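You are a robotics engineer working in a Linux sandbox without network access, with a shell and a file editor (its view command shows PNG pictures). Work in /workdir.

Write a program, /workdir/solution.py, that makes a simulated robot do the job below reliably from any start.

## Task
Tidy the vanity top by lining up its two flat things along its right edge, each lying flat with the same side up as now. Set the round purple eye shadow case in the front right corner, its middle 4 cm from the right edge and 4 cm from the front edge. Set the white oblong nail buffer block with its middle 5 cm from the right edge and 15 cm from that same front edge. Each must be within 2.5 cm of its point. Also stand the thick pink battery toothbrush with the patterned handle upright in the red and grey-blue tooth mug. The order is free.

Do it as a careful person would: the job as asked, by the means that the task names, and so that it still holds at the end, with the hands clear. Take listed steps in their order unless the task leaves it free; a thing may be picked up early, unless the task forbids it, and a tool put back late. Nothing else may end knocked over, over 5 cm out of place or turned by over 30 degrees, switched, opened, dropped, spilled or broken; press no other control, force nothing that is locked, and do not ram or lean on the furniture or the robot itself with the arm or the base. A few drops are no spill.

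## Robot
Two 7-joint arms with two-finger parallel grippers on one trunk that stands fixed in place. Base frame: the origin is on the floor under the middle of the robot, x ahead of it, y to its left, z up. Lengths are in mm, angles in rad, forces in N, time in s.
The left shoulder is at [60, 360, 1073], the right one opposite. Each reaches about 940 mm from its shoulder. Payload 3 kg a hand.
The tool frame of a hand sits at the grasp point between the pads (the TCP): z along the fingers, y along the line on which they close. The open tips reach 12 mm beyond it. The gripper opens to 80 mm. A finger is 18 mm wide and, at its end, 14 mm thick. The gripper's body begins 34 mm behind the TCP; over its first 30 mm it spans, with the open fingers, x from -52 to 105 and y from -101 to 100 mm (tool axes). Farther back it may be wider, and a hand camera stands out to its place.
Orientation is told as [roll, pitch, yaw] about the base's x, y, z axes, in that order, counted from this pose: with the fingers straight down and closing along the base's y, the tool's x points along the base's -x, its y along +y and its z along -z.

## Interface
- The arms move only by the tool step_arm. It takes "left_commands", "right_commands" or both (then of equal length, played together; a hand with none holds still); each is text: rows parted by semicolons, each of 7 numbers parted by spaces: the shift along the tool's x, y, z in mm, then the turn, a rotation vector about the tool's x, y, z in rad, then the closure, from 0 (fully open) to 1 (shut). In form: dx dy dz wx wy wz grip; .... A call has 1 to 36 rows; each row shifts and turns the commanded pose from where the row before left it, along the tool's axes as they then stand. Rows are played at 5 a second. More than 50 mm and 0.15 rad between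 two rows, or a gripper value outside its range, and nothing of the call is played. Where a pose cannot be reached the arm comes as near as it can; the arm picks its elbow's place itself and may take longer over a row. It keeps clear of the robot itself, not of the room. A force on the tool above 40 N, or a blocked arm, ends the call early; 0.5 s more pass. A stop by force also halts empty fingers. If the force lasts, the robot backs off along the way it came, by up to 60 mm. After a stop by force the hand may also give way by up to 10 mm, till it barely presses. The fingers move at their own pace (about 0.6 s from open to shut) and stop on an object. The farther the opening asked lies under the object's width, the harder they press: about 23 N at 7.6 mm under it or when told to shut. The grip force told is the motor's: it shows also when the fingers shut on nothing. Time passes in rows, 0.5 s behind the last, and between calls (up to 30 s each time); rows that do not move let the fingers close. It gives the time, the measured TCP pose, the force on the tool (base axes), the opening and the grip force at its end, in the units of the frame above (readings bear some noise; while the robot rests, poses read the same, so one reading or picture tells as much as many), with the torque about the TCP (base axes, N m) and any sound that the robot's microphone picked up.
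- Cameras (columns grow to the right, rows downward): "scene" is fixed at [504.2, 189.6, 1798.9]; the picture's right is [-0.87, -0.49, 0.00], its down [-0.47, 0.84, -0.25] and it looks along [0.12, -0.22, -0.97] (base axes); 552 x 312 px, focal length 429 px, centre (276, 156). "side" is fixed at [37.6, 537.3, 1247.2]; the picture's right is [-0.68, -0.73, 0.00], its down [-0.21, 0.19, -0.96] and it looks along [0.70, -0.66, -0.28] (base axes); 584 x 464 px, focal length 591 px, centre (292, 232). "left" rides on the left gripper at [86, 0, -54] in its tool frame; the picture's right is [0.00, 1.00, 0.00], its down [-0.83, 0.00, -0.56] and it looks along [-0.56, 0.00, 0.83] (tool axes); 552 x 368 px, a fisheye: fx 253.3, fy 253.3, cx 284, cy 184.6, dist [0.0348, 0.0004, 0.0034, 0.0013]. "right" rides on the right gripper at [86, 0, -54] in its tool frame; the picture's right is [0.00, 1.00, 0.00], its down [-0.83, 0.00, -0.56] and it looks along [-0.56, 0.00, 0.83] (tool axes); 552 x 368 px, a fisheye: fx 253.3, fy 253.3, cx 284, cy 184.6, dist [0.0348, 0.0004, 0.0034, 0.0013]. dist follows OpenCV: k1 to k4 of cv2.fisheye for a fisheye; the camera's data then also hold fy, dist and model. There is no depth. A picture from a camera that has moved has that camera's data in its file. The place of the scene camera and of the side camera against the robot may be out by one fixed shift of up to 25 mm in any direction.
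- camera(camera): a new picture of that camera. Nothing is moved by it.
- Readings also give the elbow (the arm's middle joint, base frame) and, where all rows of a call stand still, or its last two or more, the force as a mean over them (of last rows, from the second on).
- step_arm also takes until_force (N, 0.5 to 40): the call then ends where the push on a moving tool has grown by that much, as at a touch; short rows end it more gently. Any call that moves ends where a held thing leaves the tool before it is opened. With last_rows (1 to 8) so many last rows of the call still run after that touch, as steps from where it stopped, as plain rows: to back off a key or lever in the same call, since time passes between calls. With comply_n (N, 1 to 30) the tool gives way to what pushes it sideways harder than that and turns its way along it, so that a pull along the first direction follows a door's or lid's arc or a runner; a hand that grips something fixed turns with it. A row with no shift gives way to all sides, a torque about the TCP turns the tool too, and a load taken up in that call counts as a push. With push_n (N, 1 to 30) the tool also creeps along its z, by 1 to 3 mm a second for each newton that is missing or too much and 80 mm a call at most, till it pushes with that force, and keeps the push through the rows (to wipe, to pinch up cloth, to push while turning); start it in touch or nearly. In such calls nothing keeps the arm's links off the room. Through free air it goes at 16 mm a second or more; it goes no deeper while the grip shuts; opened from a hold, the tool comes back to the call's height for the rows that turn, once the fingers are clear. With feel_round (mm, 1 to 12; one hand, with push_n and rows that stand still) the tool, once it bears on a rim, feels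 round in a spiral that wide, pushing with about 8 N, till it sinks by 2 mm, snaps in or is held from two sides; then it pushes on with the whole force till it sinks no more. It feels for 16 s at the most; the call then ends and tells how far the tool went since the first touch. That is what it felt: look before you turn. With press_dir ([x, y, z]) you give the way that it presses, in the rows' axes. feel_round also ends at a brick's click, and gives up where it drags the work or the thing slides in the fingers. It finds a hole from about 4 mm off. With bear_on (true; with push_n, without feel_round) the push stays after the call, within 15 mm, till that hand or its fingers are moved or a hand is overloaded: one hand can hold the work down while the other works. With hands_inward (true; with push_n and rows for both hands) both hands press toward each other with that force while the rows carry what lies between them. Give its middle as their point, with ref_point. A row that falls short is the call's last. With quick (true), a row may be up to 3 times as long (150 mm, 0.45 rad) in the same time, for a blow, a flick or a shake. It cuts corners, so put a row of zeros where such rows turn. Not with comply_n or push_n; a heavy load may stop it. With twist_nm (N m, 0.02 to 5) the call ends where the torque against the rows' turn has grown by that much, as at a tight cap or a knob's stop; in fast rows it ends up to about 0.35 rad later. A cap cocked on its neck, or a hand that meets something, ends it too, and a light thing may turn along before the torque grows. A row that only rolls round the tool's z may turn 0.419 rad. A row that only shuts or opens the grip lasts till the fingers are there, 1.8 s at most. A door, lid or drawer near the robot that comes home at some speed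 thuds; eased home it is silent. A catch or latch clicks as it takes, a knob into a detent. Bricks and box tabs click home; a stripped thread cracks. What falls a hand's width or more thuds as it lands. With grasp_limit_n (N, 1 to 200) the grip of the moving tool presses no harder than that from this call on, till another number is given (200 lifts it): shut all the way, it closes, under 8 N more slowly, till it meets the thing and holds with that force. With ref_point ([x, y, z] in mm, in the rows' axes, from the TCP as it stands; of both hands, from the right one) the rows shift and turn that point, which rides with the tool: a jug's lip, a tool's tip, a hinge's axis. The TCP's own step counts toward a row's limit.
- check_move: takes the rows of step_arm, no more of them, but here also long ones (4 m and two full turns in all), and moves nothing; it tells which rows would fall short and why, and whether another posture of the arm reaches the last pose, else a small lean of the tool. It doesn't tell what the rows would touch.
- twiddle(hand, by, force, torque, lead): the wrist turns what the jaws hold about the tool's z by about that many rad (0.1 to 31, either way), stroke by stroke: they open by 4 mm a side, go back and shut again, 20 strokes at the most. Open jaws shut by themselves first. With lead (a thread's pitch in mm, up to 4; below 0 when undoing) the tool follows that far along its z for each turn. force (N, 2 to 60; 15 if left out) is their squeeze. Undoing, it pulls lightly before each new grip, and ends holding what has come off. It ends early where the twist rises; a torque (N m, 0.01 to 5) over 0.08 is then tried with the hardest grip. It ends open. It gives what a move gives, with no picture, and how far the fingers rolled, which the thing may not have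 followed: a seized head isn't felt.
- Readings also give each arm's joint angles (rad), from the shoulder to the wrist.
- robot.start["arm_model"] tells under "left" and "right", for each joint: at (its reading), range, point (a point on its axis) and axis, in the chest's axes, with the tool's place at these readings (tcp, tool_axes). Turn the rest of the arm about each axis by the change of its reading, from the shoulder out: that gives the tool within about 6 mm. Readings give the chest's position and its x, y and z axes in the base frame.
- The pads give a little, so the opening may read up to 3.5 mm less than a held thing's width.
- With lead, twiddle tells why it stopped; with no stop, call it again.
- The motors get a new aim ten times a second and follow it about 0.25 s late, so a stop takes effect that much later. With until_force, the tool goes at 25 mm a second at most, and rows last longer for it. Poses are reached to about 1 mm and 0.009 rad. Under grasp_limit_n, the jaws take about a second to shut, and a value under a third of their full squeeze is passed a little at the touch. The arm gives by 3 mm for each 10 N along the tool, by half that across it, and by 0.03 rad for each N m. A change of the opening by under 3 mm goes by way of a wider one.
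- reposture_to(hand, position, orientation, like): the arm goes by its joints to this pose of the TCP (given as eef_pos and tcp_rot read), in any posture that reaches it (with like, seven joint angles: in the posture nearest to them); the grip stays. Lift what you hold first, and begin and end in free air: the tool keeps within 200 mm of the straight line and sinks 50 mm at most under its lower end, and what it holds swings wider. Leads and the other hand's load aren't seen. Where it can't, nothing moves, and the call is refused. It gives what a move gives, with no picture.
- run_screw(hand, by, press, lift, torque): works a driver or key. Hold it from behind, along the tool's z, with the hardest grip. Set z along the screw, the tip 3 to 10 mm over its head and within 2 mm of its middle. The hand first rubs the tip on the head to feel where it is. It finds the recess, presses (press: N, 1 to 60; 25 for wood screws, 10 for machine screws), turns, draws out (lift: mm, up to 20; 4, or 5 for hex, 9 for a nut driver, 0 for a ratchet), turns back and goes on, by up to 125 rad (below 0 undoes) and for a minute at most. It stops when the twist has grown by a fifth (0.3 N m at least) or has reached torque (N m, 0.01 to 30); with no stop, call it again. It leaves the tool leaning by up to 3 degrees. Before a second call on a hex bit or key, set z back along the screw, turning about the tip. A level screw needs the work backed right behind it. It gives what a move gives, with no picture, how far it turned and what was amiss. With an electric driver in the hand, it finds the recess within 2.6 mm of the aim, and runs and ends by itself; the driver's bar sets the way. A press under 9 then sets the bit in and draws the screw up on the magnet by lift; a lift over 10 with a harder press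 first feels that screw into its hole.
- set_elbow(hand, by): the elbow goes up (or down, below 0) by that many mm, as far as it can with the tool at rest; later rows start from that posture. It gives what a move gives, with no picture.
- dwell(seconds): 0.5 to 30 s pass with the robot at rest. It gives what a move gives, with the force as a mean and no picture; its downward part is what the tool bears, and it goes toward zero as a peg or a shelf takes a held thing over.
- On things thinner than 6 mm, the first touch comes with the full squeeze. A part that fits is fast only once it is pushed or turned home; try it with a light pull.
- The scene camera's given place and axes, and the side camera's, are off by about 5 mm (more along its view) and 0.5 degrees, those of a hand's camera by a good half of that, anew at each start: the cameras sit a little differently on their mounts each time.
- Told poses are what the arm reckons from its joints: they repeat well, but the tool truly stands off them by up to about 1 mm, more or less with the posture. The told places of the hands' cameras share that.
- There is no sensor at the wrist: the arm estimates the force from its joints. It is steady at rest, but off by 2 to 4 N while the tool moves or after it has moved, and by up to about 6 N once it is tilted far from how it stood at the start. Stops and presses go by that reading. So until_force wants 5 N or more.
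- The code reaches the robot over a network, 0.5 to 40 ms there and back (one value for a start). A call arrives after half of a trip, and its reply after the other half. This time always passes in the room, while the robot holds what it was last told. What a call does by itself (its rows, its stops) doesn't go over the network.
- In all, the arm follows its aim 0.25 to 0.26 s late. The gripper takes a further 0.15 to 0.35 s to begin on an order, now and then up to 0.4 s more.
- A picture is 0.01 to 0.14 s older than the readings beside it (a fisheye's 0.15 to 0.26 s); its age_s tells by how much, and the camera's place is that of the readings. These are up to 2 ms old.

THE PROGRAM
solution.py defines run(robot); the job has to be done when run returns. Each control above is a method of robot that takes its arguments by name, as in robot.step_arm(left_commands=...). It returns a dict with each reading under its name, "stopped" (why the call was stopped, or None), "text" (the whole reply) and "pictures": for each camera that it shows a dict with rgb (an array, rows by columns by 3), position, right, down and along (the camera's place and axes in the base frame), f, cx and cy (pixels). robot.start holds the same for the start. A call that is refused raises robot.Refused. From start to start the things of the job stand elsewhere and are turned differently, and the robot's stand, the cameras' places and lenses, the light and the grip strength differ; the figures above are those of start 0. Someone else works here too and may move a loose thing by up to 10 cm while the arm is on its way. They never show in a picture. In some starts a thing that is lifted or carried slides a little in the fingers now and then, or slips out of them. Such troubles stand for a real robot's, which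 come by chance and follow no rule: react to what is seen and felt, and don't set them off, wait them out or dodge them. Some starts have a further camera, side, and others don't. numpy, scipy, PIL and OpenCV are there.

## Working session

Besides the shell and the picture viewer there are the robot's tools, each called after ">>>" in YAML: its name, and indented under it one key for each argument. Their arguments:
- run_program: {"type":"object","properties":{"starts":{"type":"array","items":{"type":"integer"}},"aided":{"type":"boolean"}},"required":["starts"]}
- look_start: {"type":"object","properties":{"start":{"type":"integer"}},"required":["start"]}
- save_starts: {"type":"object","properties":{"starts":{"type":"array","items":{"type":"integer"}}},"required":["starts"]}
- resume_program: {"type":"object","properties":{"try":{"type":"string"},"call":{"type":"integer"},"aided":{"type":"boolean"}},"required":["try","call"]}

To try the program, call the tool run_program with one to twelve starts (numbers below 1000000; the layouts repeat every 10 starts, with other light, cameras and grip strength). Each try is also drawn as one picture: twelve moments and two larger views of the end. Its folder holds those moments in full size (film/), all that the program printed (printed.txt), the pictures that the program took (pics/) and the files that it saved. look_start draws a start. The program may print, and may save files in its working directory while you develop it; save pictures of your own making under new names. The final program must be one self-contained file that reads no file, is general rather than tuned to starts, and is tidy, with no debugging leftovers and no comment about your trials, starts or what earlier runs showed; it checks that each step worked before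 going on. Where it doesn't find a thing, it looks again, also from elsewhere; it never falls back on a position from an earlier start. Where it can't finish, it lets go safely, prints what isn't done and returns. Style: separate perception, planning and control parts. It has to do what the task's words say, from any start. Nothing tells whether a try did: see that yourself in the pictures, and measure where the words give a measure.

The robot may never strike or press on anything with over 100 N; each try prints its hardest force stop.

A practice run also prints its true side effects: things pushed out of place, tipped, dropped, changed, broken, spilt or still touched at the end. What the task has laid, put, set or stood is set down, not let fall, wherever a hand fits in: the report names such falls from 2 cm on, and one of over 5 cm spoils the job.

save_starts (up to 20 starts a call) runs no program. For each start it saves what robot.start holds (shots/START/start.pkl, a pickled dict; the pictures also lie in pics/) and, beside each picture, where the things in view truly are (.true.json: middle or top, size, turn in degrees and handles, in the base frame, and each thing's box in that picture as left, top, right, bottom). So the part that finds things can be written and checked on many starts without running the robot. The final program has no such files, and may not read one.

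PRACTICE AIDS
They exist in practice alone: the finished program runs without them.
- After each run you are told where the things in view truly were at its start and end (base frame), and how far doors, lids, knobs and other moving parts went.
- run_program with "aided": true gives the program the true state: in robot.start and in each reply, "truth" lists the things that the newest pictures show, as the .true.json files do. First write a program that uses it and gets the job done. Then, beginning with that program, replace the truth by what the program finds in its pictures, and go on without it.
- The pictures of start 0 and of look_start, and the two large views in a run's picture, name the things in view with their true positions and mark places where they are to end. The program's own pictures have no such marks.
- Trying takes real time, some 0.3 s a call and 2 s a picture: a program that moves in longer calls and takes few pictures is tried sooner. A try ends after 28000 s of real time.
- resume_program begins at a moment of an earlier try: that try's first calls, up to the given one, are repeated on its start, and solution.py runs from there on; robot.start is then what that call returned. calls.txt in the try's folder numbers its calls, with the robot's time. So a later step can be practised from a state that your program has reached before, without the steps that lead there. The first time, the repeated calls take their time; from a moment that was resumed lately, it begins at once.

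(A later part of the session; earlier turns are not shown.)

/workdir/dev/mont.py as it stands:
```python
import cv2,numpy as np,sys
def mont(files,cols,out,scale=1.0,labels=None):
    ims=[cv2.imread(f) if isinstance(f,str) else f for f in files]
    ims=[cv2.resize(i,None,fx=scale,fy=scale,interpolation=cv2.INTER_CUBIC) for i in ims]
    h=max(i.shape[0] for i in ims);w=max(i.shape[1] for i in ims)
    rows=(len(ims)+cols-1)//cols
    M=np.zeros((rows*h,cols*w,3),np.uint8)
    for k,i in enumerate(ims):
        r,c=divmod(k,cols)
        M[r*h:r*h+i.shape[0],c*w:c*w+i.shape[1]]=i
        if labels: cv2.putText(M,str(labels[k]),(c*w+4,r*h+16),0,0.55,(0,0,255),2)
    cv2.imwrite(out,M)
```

>>> run_program:
  starts: [0]
  aided: true

```text
start 0: the program ran to its end; ended at 19 s after 26 calls; force stops 0; side effects: none; picture: runs/002_start0/film.png
truly, at the start (base frame, mm): nail buffer middle [577.0, 76.0, 838.0], turned -90.0 degrees; vanity right top top [650.0, 0.0, 830.0], turned -90.0 degrees; eye shadow case middle [638.0, 37.0, 835.0], turned -12.0 degrees; battery toothbrush middle [856.0, 157.0, 919.0], turned -90.0 degrees; tooth mug middle [839.0, 78.0, 893.0], turned -90.0 degrees; lotion bottle pump middle [717.0, -326.0, 993.0], slid to -0.0 (shut 0.0, open 13.0); deodorant can cap middle [674.0, -448.0, 961.0], turned -80.0 degrees; lotion bottle pump middle [816.0, -318.0, 1033.0], slid to -0.0 (shut 0.0, open 13.0); washbasin tap lever middle [827.0, 398.0, 937.0], turned to -0.0 degrees (shut 0.0, open 28.0); deodorant can cap middle [668.0, -362.0, 856.0], turned -90.0 degrees; toothbrush middle [760.0, -42.0, 938.0], turned -141.0 degrees; mouth rinse bottle flip lid middle [804.0, -41.0, 1000.0], turned to -0.0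 degrees (shut 0.0, open 150.0); toothbrush middle [752.0, -25.0, 938.0], turned -165.0 degrees; toothbrush middle [773.0, -53.0, 938.0], turned -122.0 degrees; toothbrush middle [751.0, -8.0, 938.0], turned 175.0 degrees; lotion bottle middle [724.0, -328.0, 866.0], turned -105.0 degrees
truly, at the end (base frame, mm): nail buffer middle [577.0, 76.0, 838.0], turned -90.0 degrees; vanity right top top [650.0, 0.0, 830.0], turned -90.0 degrees; eye shadow case middle [638.0, 37.0, 835.0], turned -12.0 degrees; battery toothbrush middle [856.0, 157.0, 919.0], turned -90.0 degrees; tooth mug middle [839.0, 78.0, 893.0], turned -90.0 degrees; lotion bottle pump middle [717.0, -326.0, 993.0], slid to -0.0 (shut 0.0, open 13.0); toothbrush middle [756.0, 9.0, 938.0], turned 153.0 degrees; toothbrush middle [751.0, -8.0, 938.0], turned 175.0 degrees; toothbrush middle [752.0, -25.0, 938.0], turned -165.0 degrees; toothbrush middle [822.0, 28.0, 938.0], turned 60.0 degrees; mouth rinse bottle flip lid middle [804.0, -41.0, 1000.0], turned to -0.0 degrees (shut 0.0, open 150.0); toothpaste tube middle [786.0, 17.0, 920.0], turned -15.0 degrees; eye shadow case lid middle [638.0, 37.0, 843.0], turned to -0.0 degrees (shut 0.0, open 125.0); toothbrush middle [760.0, -42.0, 938.0], turned -141.0 degrees; washbasin tap lever middle [827.0, 398.0, 937.0], turned to -0.0 degrees (shut 0.0, open 28.0); deodorant can cap middle [674.0, -448.0, 961.0], turned -80.0 degrees
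truly, parts that move: lotion bottle pump slides from 0 (shut) to 13 (open) mm: -0 at the start, -0 to -0 on the way, -0 at the end; washbasin tap lever turns from 0 (shut) to 28 (open) degrees: -0 at the start, -0 to -0 on the way, -0 at the end; mouth rinse bottle flip lid turns from 0 (shut) to 150 (open) degrees: -0 at the start, -0 to -0 on the way, -0 at the end; eye shadow case lid turns from 0 (shut) to 125 (open) degrees: -0 at the start, -0 to -0 on the way, -0 at the end; hair claw jaw turns from 0 (shut) to 50 (open) degrees: -0 at the start, -0 to -0 on the way, -0 at the end
oot_top_z': [838.0, 1038.0]}, {'name': 'toothbrush', 'centre': [751.0, -8.0, 938.0], 'size': [200.0, 10.0, 17.0], 'yaw': 175.0, 'tilt': 79, 'foot_top_z': [838.0, 1038.0]}, {'name': 'lotion bottle', 'centre': [724.0, -328.0, 866.0], 'size': [76.0, 65.0, 204.0], 'yaw': -105.0, 'tilt': 0, 'foot_top_z': [764.0, 968.0]}], 'pictures': {}}
go [680, 250, 1100] err [ 0.1  1.  -0.1] [-0.001  0.001  0.004] None 2.3 []
t: 2.3
left_eef_pos: [680.1, 251.0, 1099.9]
left_tcp_rot: [-0.003, -0.401, 0.004]
left_contact_force: [-2.0, -0.8, -1.3]
left_torque: [-0.06, -0.23, 0.28]
left_finger_gap: 80.0
left_grip_force: 0.1
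left_joint angles: [0.063, 0.049, 0.122, 2.065, -0.127, 0.637, 0.274]
left_elbow: [155.9, 343.8, 1385.2]
right_eef_pos: [503.0, -221.9, 1191.7]
right_tcp_rot: [0.0, 0.0, 0.0]
right_contact_force: [0.6, -0.6, 0.0]
right_torque: [0.07, 0.04, 0.08]
right_finger_gap: 80.0
right_grip_force: 0.1
right_joint angles: [0.124, -0.311, 0.155, 2.089, 0.049, 1.36, 0.262]
right_elbow: [39.9, -349.9, 1399.0]
left joints allow a turn about the tool's z of: [3.84, -1.745]
chest position: [0.0, -0.2, 1073.0]
chest axes: [[1.0, 0.0, 0.0], [0.0, 1.0, 0.0], [0.0, 0.0, 1.0]]
dict_keys(['stopped', 'text', 't', 'left_eef_pos', 'left_tcp_rot', 'left_contact_force', 'left_torque', 'left_finger_gap', 'left_grip_force', 'left_joint angles', 'left_elbow', 'right_eef_pos', 'right_tcp_rot', 'right_contact_force', 'right_torque', 'right_finger_gap', 'right_grip_force', 'right_joint angles', 'right_elbow', "left joints allow a turn about the tool's z of", 'chest position', 'chest axes', 'truth', 'pictures'])
taken dict_keys(['stopped', 'text', 'taken', 'truth', 'pictures'])
go [720, 250, 1050] err [ 0.3 -0.9 -0.2] [-0.001 -0.003 -0.002] None 4.7 []
go [740, 260, 1000] err [-0.4 -0.2  0.3] [ 0.001 -0.001 -0.003] None 6.0 []
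go [700, 150, 1030] err [0.  0.6 0. ] [ 0.005 -0.001 -0.   ] None 7.7 []
go [660, 100, 1000] err [ 0.  -1.3  0.1] [-0.006  0.     0.002] None 8.9 []
go [640, 0, 1080] err [-0.8 -0.  -0.4] [ 0.004  0.    -0.003] None 10.2 []
go [740, 50, 1130] err [ 0.7  0.8 -0.1] [-0.005  0.003 -0.002] None 11.7 []
go [760, 150, 1130] err [-0.6  0.  -0.2] [ 0.002 -0.001  0.002] None 12.8 []
go [620, 0, 1000] err [-0.3 -0.5  1.4] [-0.    -0.003  0.004] None 14.7 []
go [600, -50, 1000] err [ 0.3  0.3 -0.3] [ 0.002  0.001 -0.002] None 15.6 []
go [620, 37, 920] err [-0.4 -0.1  0.4] [-0.003 -0.003  0.002] None 16.7 []
go [620, 200, 1150] err [ 0.1  0.7 -0.6] [-0.005  0.     0.   ] None 18.9 []
```

```bash
cd /workdir; ls runs/002_start0 runs/002_start0/*/; head -c 1500 runs/002_start0/printed.txt; echo; grep -o "^{'stopped.\{600\}" runs/002_start0/printed.txt; cat runs/002_start0/calls.txt | cut -c1-150; python3 -c "
import sys,glob;sys.path.insert(0,'dev')
from mont import *
f=sorted(glob.glob('runs/002_start0/pics/*left.png'))
print(f)
mont(f,3,'dev/z.png',1,labels=[x[-12:] for x in f])
"
```

```text
runs/002_start0:
calls.txt
film
film.png
pics
printed.txt
solution.py

runs/002_start0/film/:
00_0s.png
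01_0s.png
02_6s.png
03_6s.png
04_6s.png
05_12s.png
06_12s.png
07_17s.png
08_17s.png
09_17s.png
10_19s.png
11_19s.png

runs/002_start0/pics/:
000_left.json
000_left.png
000_right.json
000_right.png
000_scene.json
000_scene.png
000_side.json
000_side.png
004_left.json
004_left.png
006_left.json
006_left.png
009_left.json
009_left.png
011_left.json
011_left.png
013_left.json
013_left.png
015_left.json
015_left.png
018_left.json
018_left.png
020_left.json
020_left.png
022_left.json
022_left.png
024_left.json
024_left.png
027_left.json
027_left.png
029_left.json
029_left.png
['Refused', 'start']
{'stopped': None, 'text': 'every row is in reach', 'every row is in reach': '', 'truth': [{'name': 'nail buffer', 'centre': [577.0, 76.0, 838.0], 'size': [85.0, 26.0, 16.0], 'yaw': -90.0, 'tilt': 0, 'foot_top_z': [830.0, 846.0]}, {'name': 'vanity right top', 'top': [650.0, 0.0, 830.0], 'size': [200.0, 220.0], 'yaw': -90.0}, {'name': 'eye shadow case', 'centre': [638.0, 37.0, 835.0], 'size': [52.0, 52.0, 10.0], 'yaw': -12.0, 'tilt': 0, 'foot_top_z': [830.0, 840.0]}, {'name': 'battery toothbrush', 'centre': [856.0, 157.0, 919.0], 'size': [28.0, 28.0, 178.0], 'yaw': -90.0, 'tilt': 0, 'foot_top_z': [830.0, 1008.0]}, {'name': 'tooth mug', 'centre': [839.0, 78.0, 893.0], 'size': [66.0, 63.0, 125.0], 'yaw': -90.0, 'tilt': 0, 'foot_top_z': [830.0, 955.0]}, {'name': 'lotion bottle pump', 'centre': [717.0, -326.0, 993.0], 'handles': [[724.0, -328.0, 999.0]], 'moves': 'slides', 'axis': [0.0, 0.0, -1.0], 'now': -0.0, 'shut_open': [0.0, 13.0]}, {'name': 'deodorant can cap', 'centre': [674.0, -448.0, 961.0], 'size': [36.0, 35.0, 35.0], 'yaw': -80.0, 'tilt': 0, 'foot_top_z': [944.0, 979.0]}, {'name': 'lotion bottle pump', 'centre': [816.0, -318.0, 1033.0], 'handles': [[822.0, -322.0, 1039.0]], 'moves':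 'slides', 'axis': [0.0, 0.0, -1.0], 'now': -0.0, 'shut_open': [0.0, 13.0]}, {'name': 'washbasin tap lever', 'centre': [827.0, 398.0, 937.0], 'handles': [[762.0, 398.0, 960.0]], 'moves': 'turns', 'axis': [0.0, 1.0, 0.0], 'pivot': [854.0, 398.0, 922.0], 'now': -0.0, 'shut_o
{'stopped': None, 'text': 'every row is in reach', 'every row is in reach': '', 'truth': [{'name': 'nail buffer', 'centre': [577.0, 76.0, 838.0], 'size': [85.0, 26.0, 16.0], 'yaw': -90.0, 'tilt': 0, 'foot_top_z': [830.0, 846.0]}, {'name': 'vanity right top', 'top': [650.0, 0.0, 830.0], 'size': [200.0, 220.0], 'yaw': -90.0}, {'name': 'eye shadow case', 'centre': [638.0, 37.0, 835.0], 'size': [52.0, 52.0, 10.0], 'yaw': -12.0, 'tilt': 0, 'foot_top_z': [830.0, 840.0]}, {'name': 'battery toothbrush', 'centre': [856.0, 157.0, 919.0], 'size': [28.0, 28.0, 178.0], 'yaw': -90.0, 'tilt': 0, 'foot_top_z': [830.0,
{'stopped': None, 'text': 'left hand would fall short: row 4, 5, 6, 7, 8 (row 4: the arm is stretched; short by 37.0 mm and 0.017 rad; no clear posture reaches the last pose from here)', 'left hand would fall short': 'row 4, 5, 6, 7, 8 (row 4: the arm is stretched; short by 37.0 mm and 0.017 rad; no clear posture reaches the last pose from here)', 'truth': [{'name': 'nail buffer', 'centre': [577.0, 76.0, 838.0], 'size': [85.0, 26.0, 16.0], 'yaw': -90.0, 'tilt': 0, 'foot_top_z': [830.0, 846.0]}, {'name': 'vanity right top', 'top': [650.0, 0.0, 830.0], 'size': [200.0, 220.0], 'yaw': -90.0}, {'name': 'eye
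1 0.0 s check_move
2 0.0 s check_move
3 2.3 s step_arm
4 2.3 s camera
5 4.7 s step_arm
6 4.7 s camera
7 6.0 s step_arm
8 6.0 s camera
9 7.7 s step_arm
10 7.7 s camera
11 8.9 s step_arm
12 8.9 s camera
13 10.2 s step_arm
14 10.2 s camera
15 11.7 s step_arm
16 11.7 s camera
17 12.8 s step_arm
18 12.8 s camera
19 14.7 s step_arm
20 14.7 s camera
21 15.6 s step_arm
22 15.6 s camera
23 16.7 s step_arm
24 16.7 s camera
25 18.9 s step_arm
26 18.9 s camera
['runs/002_start0/pics/000_left.png', 'runs/002_start0/pics/004_left.png', 'runs/002_start0/pics/006_left.png', 'runs/002_start0/pics/009_left.png', 'runs/002_start0/pics/011_left.png', 'runs/002_start0/pics/013_left.png', 'runs/002_start0/pics/015_left.png', 'runs/002_start0/pics/018_left.png', 'runs/002_start0/pics/020_left.png', 'runs/002_start0/pics/022_left.png', 'runs/002_start0/pics/024_left.png', 'runs/002_start0/pics/027_left.png', 'runs/002_start0/pics/029_left.png']
```

View /workdir/dev/z.png

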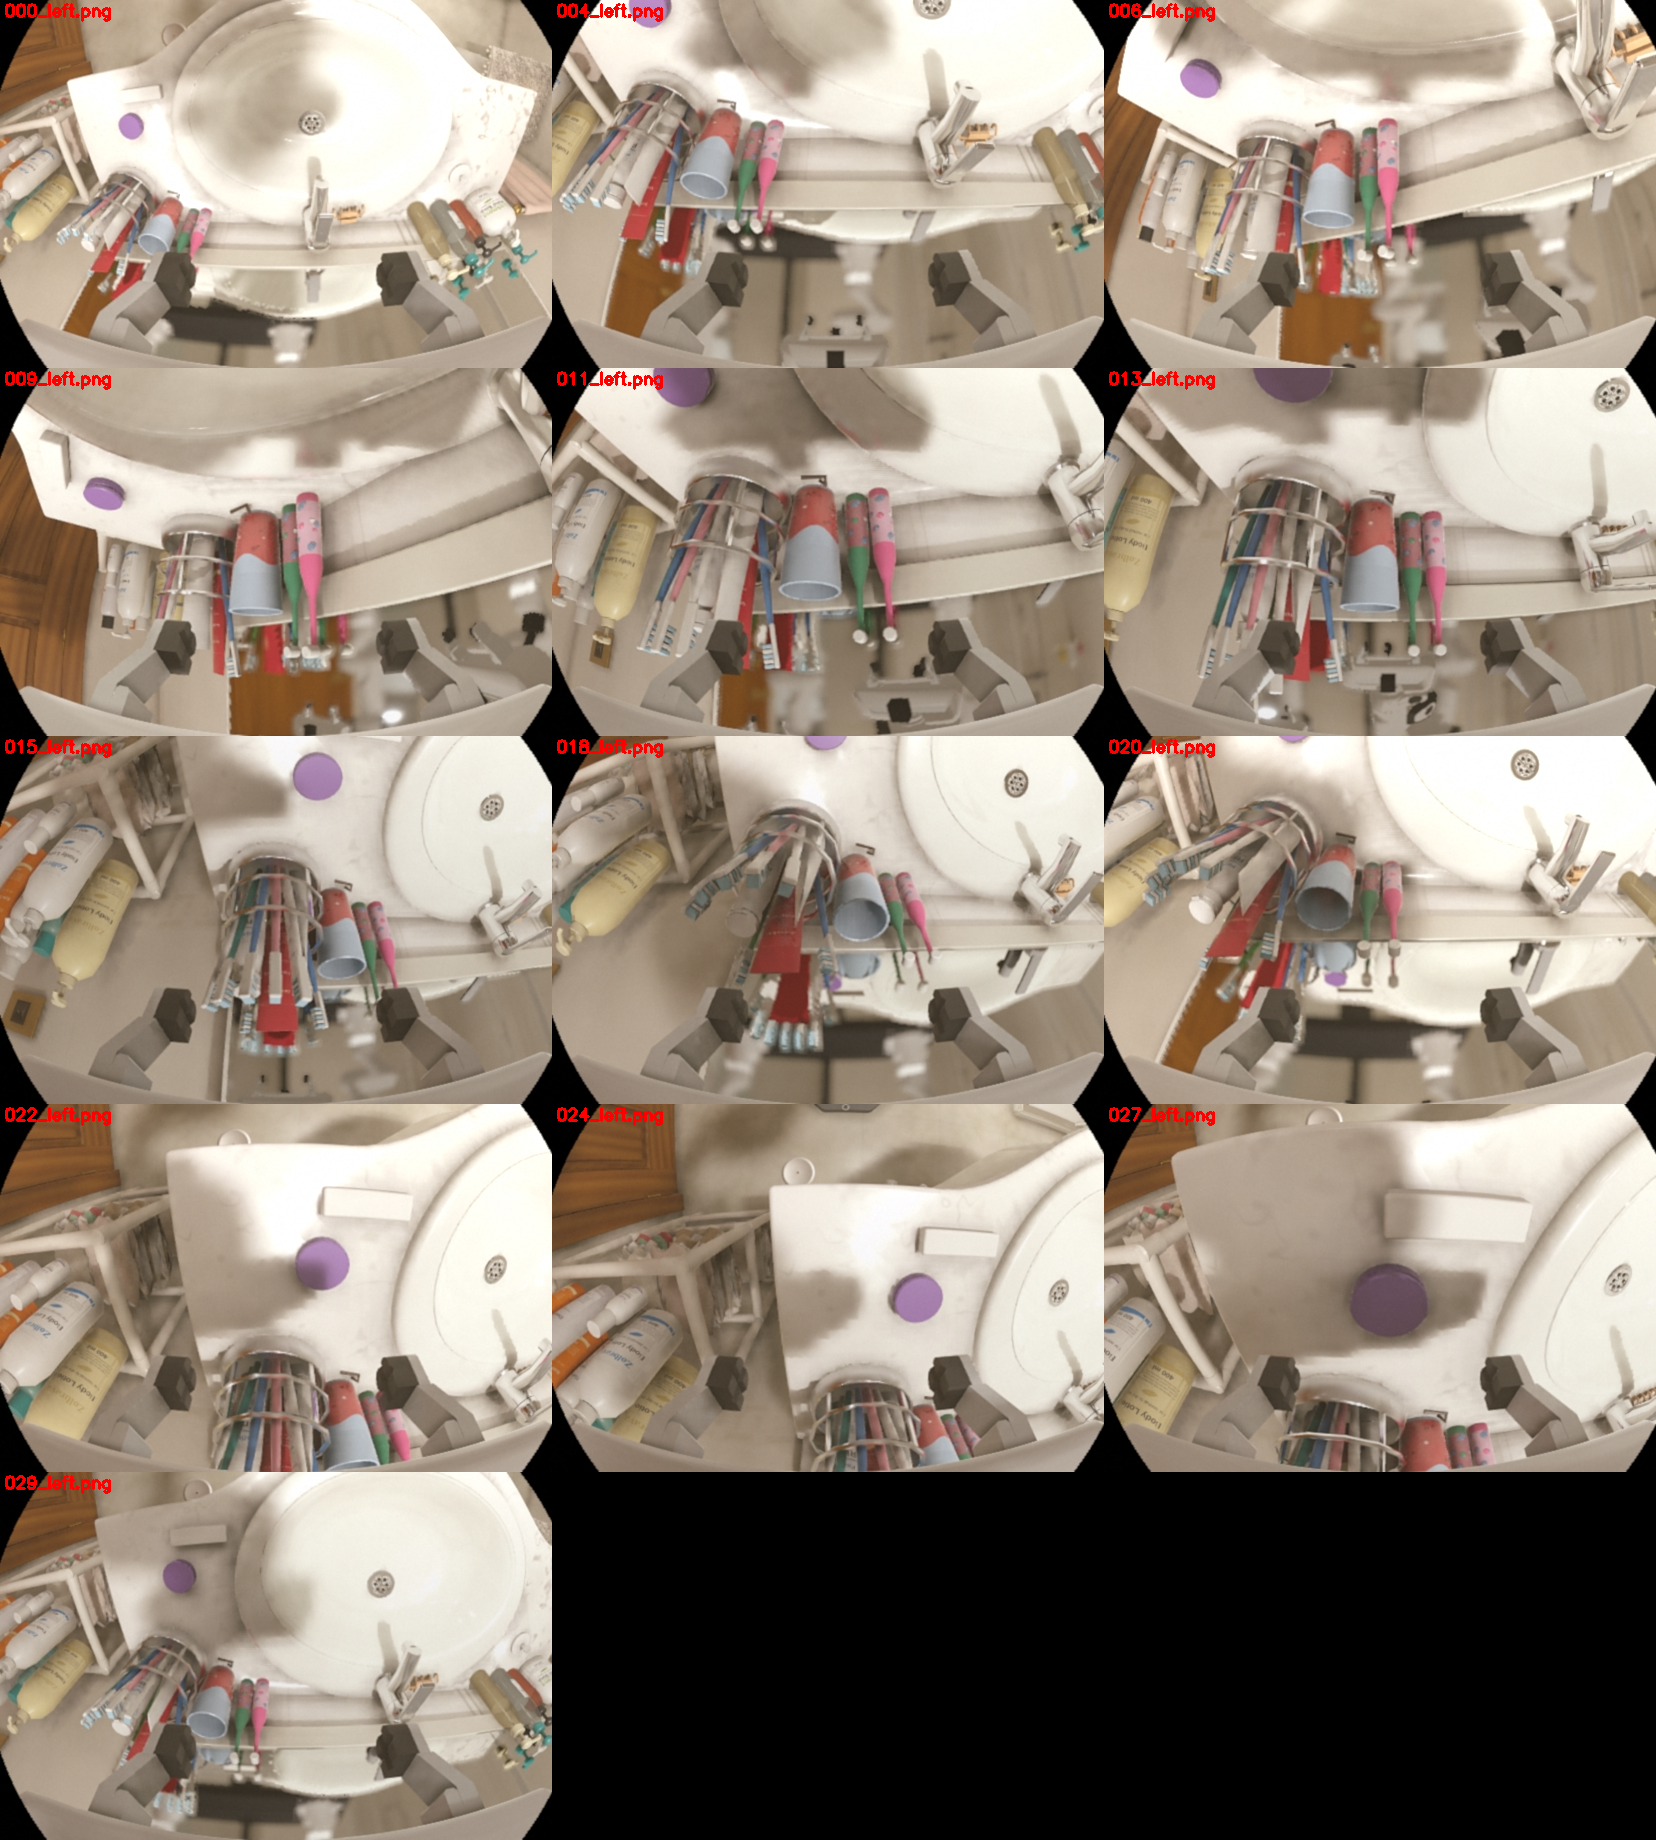

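View /workdir/runs/002_start0/film.png

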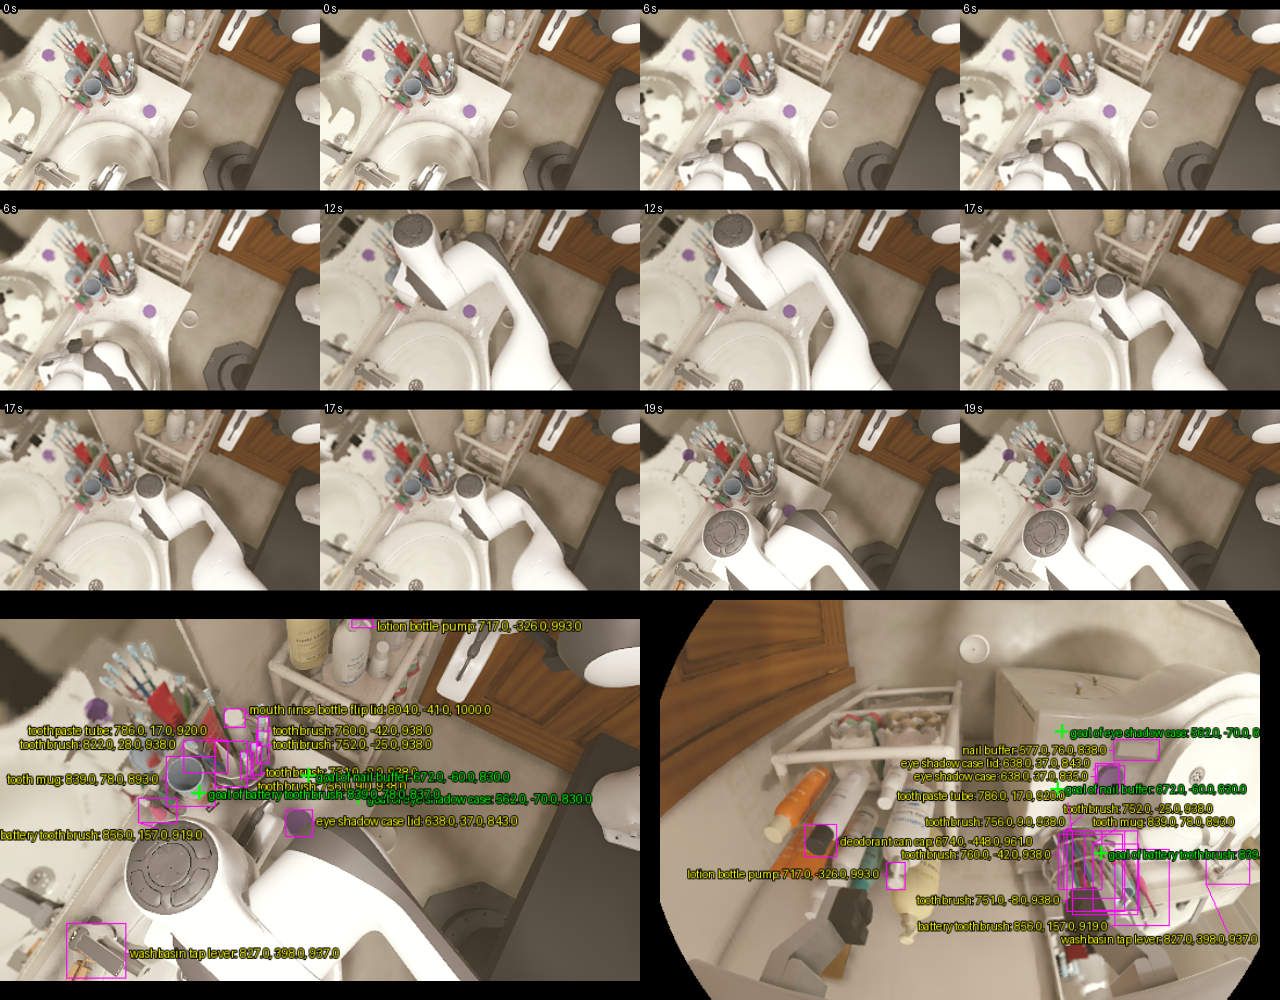

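```bash
cd /workdir; cat > dev/cam.py <<'E'
import numpy as np, json, cv2, glob
class Cam:
    def __init__(s,f):
        d=json.load(open(f.replace('.png','.json'))); s.d=d
        s.img=cv2.imread(f); s.p=np.array(d['position']); s.R=np.array([d['right'],d['down'],d['along']])
        s.f=d['f'];s.c=np.array([d['cx'],d['cy']]);s.k=d.get('dist')
    def proj(s,P):
        q=(np.asarray(P,float)-s.p)@s.R.T
        if s.k is None: return q[...,:2]/q[...,2:]*s.f+s.c
        r=np.hypot(q[...,0],q[...,1])+1e-9; t=np.arctan2(r,q[...,2]); k=s.k
        td=t*(1+k[0]*t**2+k[1]*t**4+k[2]*t**6+k[3]*t**8)
        return q[...,:2]*(td/r)[...,None]*s.f+s.c
    def ray(s,uv):
        m=(np.asarray(uv,float)-s.c)/s.f
        if s.k is None: v=np.concatenate([m,np.ones(m.shape[:-1]+(1,))],-1)
        else:
            td=np.linalg.norm(m,axis=-1)+1e-9;t=td.copy();k=s.k
            for _ in range(10): t=td/(1+k[0]*t**2+k[1]*t**4+k[2]*t**6+k[3]*t**8)
            v=np.concatenate([m*(np.sin(t)/td)[...,None],np.cos(t)[...,None]],-1)
        v=v@s.R; return v/np.linalg.norm(v,axis=-1,keepdims=True)
    def warp(s,P):
        uv=s.proj(P).astype(np.float32); return cv2.remap(s.img,uv[...,0],uv[...,1],cv2.INTER_CUBIC)
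def tri(obs):
    A=np.zeros((3,3));b=np.zeros(3)
    for c,uv in obs:
        v=c.ray(uv);M=np.eye(3)-np.outer(v,v);A+=M;b+=M@c.p
    X=np.linalg.solve(A,b); return X,[np.round(c.proj(X)-uv,1) for c,uv in obs]
E
python3 - <<'E'
import sys,json,glob,os,numpy as np
sys.path.insert(0,'dev')
seen={}
for i in range(20):
    for f in glob.glob(f'shots/{i}/pics/*.true.json'):
        T=json.load(open(f))['things']
        v=[t for t in T if t['name']=='vanity right top']
        if not v: continue
        v=v[0]; a=np.radians(v['yaw']+90); R=np.array([[np.cos(a),-np.sin(a)],[np.sin(a),np.cos(a)]])
        o=np.array(v['top'][:2])+R@[-128,-110]
        for t in T:
            if 'centre' in t and not t['name'].startswith(('nail','eye')):
                q=R.T@(np.array(t['centre'][:2])-o)
                seen.setdefault((t['name'],int(round(q[0]/6)),int(round(q[1]/6))),(np.round(q),t['centre'][2],t.get('size'),t.get('yaw',0)-v['yaw']-90,t.get('tilt'),t.get('foot_top_z')))
for k,v in sorted(seen.items()): print(k[0],*v)
E
python3 - <<'E'
import sys;sys.path.insert(0,'/workdir/dev')
from mont import *
import os;os.chdir('/workdir')
d='runs/002_start0/pics/'
ims=[]
for n,(x,y) in {'009':(160,100),'011':(150,90),'013':(130,90),'020':(90,60)}.items():
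    im=cv2.imread(d+n+'_left.png')[y:y+220,x:x+240]
    im=cv2.resize(im,None,fx=4,fy=4,interpolation=cv2.INTER_CUBIC)
    for u in range((x//20+1)*20,x+240,20): cv2.line(im,((u-x)*4+2,0),((u-x)*4+2,8),(0,0,255));cv2.putText(im,str(u),((u-x)*4-10,22),0,.45,(255,0,0),1)
    for v in range((y//20+1)*20,y+220,20): cv2.line(im,(0,(v-y)*4+2),(8,(v-y)*4+2),(0,0,255));cv2.putText(im,str(v),(10,(v-y)*4+6),0,.45,(255,0,0),1)
    ims.append(im)
mont(ims,2,'dev/z.png')
E
```

```text
battery toothbrush [336. 237.] 919.0 [28.0, 28.0, 178.0] -90.0 0 [830.0, 1008.0]
battery toothbrush [334. 267.] 919.0 [28.0, 28.0, 178.0] -90.0 0 [830.0, 1008.0]
battery toothbrush [334. 268.] 919.0 [28.0, 28.0, 178.0] -90.0 0 [830.0, 1008.0]
deodorant can [ 152. -338.] 863.0 [52.0, 52.0, 199.0] -80.0 0 [764.0, 963.0]
deodorant can cap [ 146. -252.] 856.0 [26.0, 26.0, 35.0] -90.0 0 [839.0, 874.0]
deodorant can cap [ 152. -338.] 961.0 [36.0, 35.0, 35.0] -80.0 0 [944.0, 979.0]
dry shampoo can cap [ 306. -395.] 991.0 [36.0, 35.0, 35.0] -90.0 0 [974.0, 1009.0]
hair claw jaw [306. 577.] 856.0 None 0.0 None None
hairspray can cap [ 250. -340.] 951.0 [36.0, 35.0, 35.0] -90.0 0 [934.0, 969.0]
lotion bottle [ 202. -218.] 866.0 [76.0, 65.0, 204.0] -105.0 0 [764.0, 968.0]
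lotion bottle pump [ 195. -216.] 993.0 None 0.0 None None
lotion bottle pump [ 294. -208.] 1033.0 None 0.0 None None
mouth rinse bottle [283.  68.] 917.0 [38.0, 38.0, 158.0] -90.0 0 [838.0, 996.0]
mouth rinse bottle [282.  69.] 917.0 [38.0, 38.0, 158.0] -90.0 0 [838.0, 996.0]
mouth rinse bottle flip lid [283.  68.] 1000.0 None -45.0 None None
mouth rinse bottle flip lid [282.  69.] 1000.0 None 0.0 None None
sun spray bottle cap [ 146. -428.] 946.0 [35.0, 35.0, 35.0] -90.0 0 [929.0, 964.0]
tooth mug [317. 188.] 893.0 [66.0, 63.0, 125.0] -90.0 0 [830.0, 955.0]
toothbrush [230.  85.] 938.0 [200.0, 10.0, 17.0] -165.0 79 [838.0, 1038.0]
toothbrush [229. 102.] 938.0 [200.0, 10.0, 17.0] 175.0 79 [838.0, 1038.0]
toothbrush [234. 119.] 938.0 [200.0, 10.0, 17.0] 153.0 79 [838.0, 1038.0]
toothbrush [238.  68.] 938.0 [200.0, 10.0, 17.0] -141.0 80 [838.0, 1038.0]
toothbrush [238.  69.] 938.0 [200.0, 10.0, 17.0] -141.0 80 [838.0, 1038.0]
toothbrush [250.  57.] 938.0 [200.0, 10.0, 17.0] -122.0 79 [838.0, 1038.0]
toothbrush [251.  57.] 938.0 [200.0, 10.0, 17.0] -122.0 79 [838.0, 1038.0]
toothbrush [299. 138.] 938.0 [200.0, 10.0, 17.0] 60.0 79 [838.0, 1038.0]
toothbrush [316.  72.] 938.0 [200.0, 10.0, 17.0] -33.0 79 [838.0, 1038.0]
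toothpaste tube [264. 127.] 920.0 [48.0, 34.0, 165.0] -15.0 0 [838.0, 1003.0]
washbasin tap lever [305. 508.] 937.0 None 0.0 None None
```

View /workdir/dev/z.png

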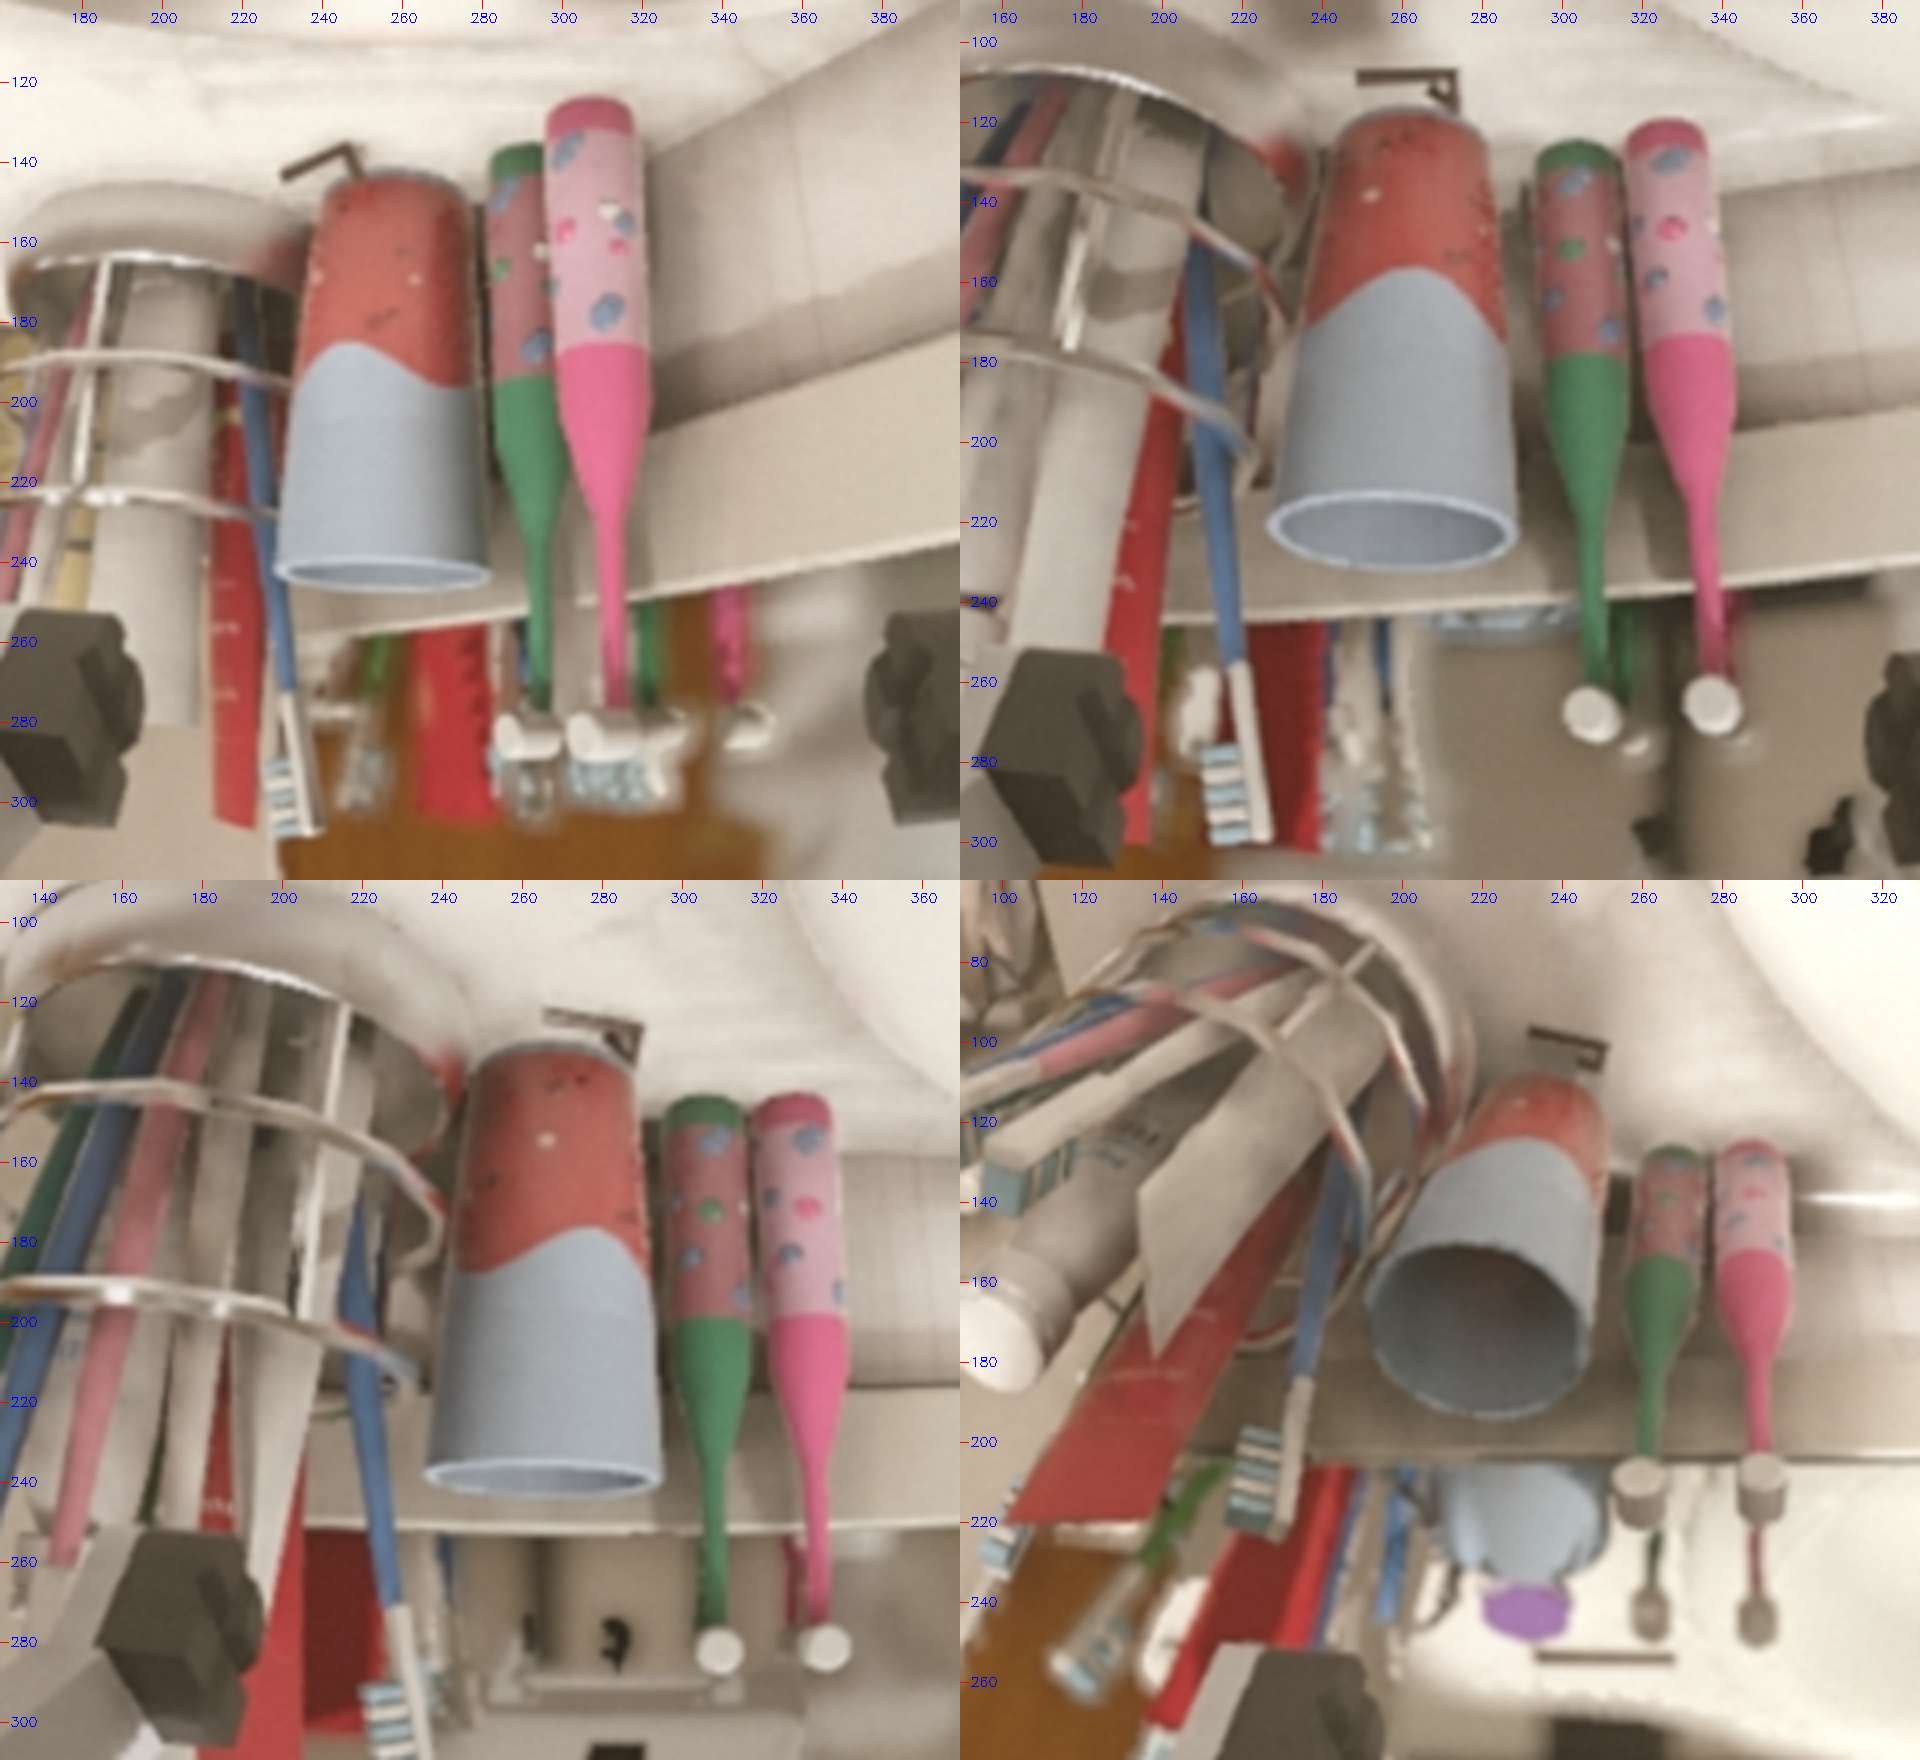

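```bash
cd /workdir; python3 - <<'E'
import sys;sys.path.insert(0,'dev')
from cam import *
np.set_printoptions(precision=1,suppress=True)
d='runs/002_start0/pics/'
C={n:Cam(d+n+'_left.png') for n in ['004','006','009','011','013','015','018','020','022']}
off={'009':(160,100,0,0),'011':(150,90,960,0),'013':(130,90,0,880),'020':(90,60,960,880)}
def P(n,u,v):
    x,y,a,b=off[n]; return (C[n],np.array([x+(u-a-1.5)/4,y+(v-b-1.5)/4]))
O=np.array([522,-110,0])
def T(name,*o):
    X,e=tri([P(*k) for k in o]); print(name,X-O,e)
T('pink head face',('009',585,735),('011',1712,706),('013',826,1648),('020',1760,1472))
T('green head face',('011',1590,716),('013',719,1650),('020',1638,1476))
T('pink head face refl',('009',762,742),('020',1757,1632))
T('blue top',('009',305,836),('011',1240,843),('020',1255,1533))
T('blue neck',('009',286,692),('011',1238,662),('013',399,1605),('020',1302,1379))
T('red tube corner',('009',254,828),('020',1170,1520))
T('pink band top',('009',603,346),('011',1690,336),('013',808,1314),('020',1755,1250))
# lines along y: intersect planes
def line(name,*o):
    A=[];b=[]
    for k in o:
        c,uv=P(*k);v=c.ray(uv);n=np.array([v[2],-v[0]]);n/=np.linalg.norm(n);A.append(n);b.append(n@c.p[[0,2]])
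    x=np.linalg.lstsq(np.array(A),np.array(b),rcond=None)[0];print(name,x-[522,0],np.array(A)@x-b)
line('frame top front',('009',800,563),('011',1800,572),('013',770,1524),('020',1850,1452))
line('frame bottom front',('009',800,382),('011',1800,430),('013',900,1387),('020',1850,1245))
line('splash foot',('009',800,100),('011',1800,182),('013',900,1155),('020',1850,1180))
for z in [830,840,895,900,920,930,940,950,960,980,995,1008]:
    print(z,[np.round((C[n].proj([856,157,z])-off[n][:2])*4+1.5+off[n][2:]) for n in off])
# rectified views on plane x=856
ims=[]
for n in ['011','013','020','004']:
    yy,zz=np.meshgrid(np.arange(200,0,-.25),np.arange(1050,820,-.25))
    im=C[n].warp(np.stack([np.full_like(yy,856),yy,zz],-1))
    for z in range(830,1050,10): cv2.line(im,(0,(1050-z)*4),(10,(1050-z)*4),(0,0,255));cv2.putText(im,str(z),(12,(1050-z)*4+4),0,.4,(255,0,0))
    ims.append(im[:,:480])
cv2.imwrite('dev/z.png',np.hstack(ims))
E
```

```text
pink head face [ 325.6  267.7 1000.5] [array([-0.6, -0. ]), array([-1.8, -0.9]), array([0.5, 0.1]), array([1.5, 1.2])]
green head face [ 326.3  237.5 1000.6] [array([-2.1, -0.8]), array([0.4, 0.4]), array([1.5, 0.7])]
pink head face refl [ 390.8  268.3 1003.3] [array([-2.1, -1.6]), array([1.6, 2. ])]
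blue top [ 312.8  151.3 1034.4] [array([-0.5, -0.7]), array([-0.8,  0.6]), array([1.2, 0.9])]
blue neck [305.1 151.4 988.7] [array([-0.3, -0.1]), array([-1.6,  0.9]), array([-0.1, -0.8]), array([1.9, 0.7])]
red tube corner [ 306.4  129.6 1035.4] [array([0.5, 0.3]), array([-0.3, -0.7])]
pink band top [330.2 269.  898.8] [array([-3.4, -1.4]), array([-2.2,  0.1]), array([ 1.7, -0.8]), array([2. , 3.6])]
frame top front [354.4 962.3] [ 0.4  0.8 -1.  -0.2]
frame bottom front [299.9 938.1] [ 2.3  6.  -6.9 -1.8]
splash foot [326.5 854. ] [ 8.4  1.1 -6.8 -3. ]
830 [array([584., 131.]), array([1655.,  155.]), array([ 793., 1120.]), array([1753., 1174.])]
840 [array([586., 159.]), array([1658.,  180.]), array([ 795., 1147.]), array([1754., 1187.])]
895 [array([594., 333.]), array([1675.,  332.]), array([ 805., 1303.]), array([1756., 1267.])]
900 [array([595., 350.]), array([1676.,  347.]), array([ 806., 1318.]), array([1757., 1276.])]
920 [array([597., 421.]), array([1682.,  411.]), array([ 810., 1380.]), array([1758., 1312.])]
930 [array([599., 458.]), array([1686.,  445.]), array([ 811., 1412.]), array([1758., 1331.])]
940 [array([600., 495.]), array([1689.,  480.]), array([ 813., 1445.]), array([1759., 1351.])]
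950 [array([601., 534.]), array([1692.,  515.]), array([ 814., 1478.]), array([1759., 1373.])]
960 [array([602., 572.]), array([1695.,  552.]), array([ 816., 1511.]), array([1760., 1395.])]
980 [array([604., 652.]), array([1700.,  627.]), array([ 818., 1578.]), array([1761., 1444.])]
995 [array([606., 712.]), array([1704.,  686.]), array([ 819., 1629.]), array([1762., 1485.])]
1008 [array([607., 764.]), array([1707.,  737.]), array([ 820., 1674.]), array([1763., 1522.])]
```

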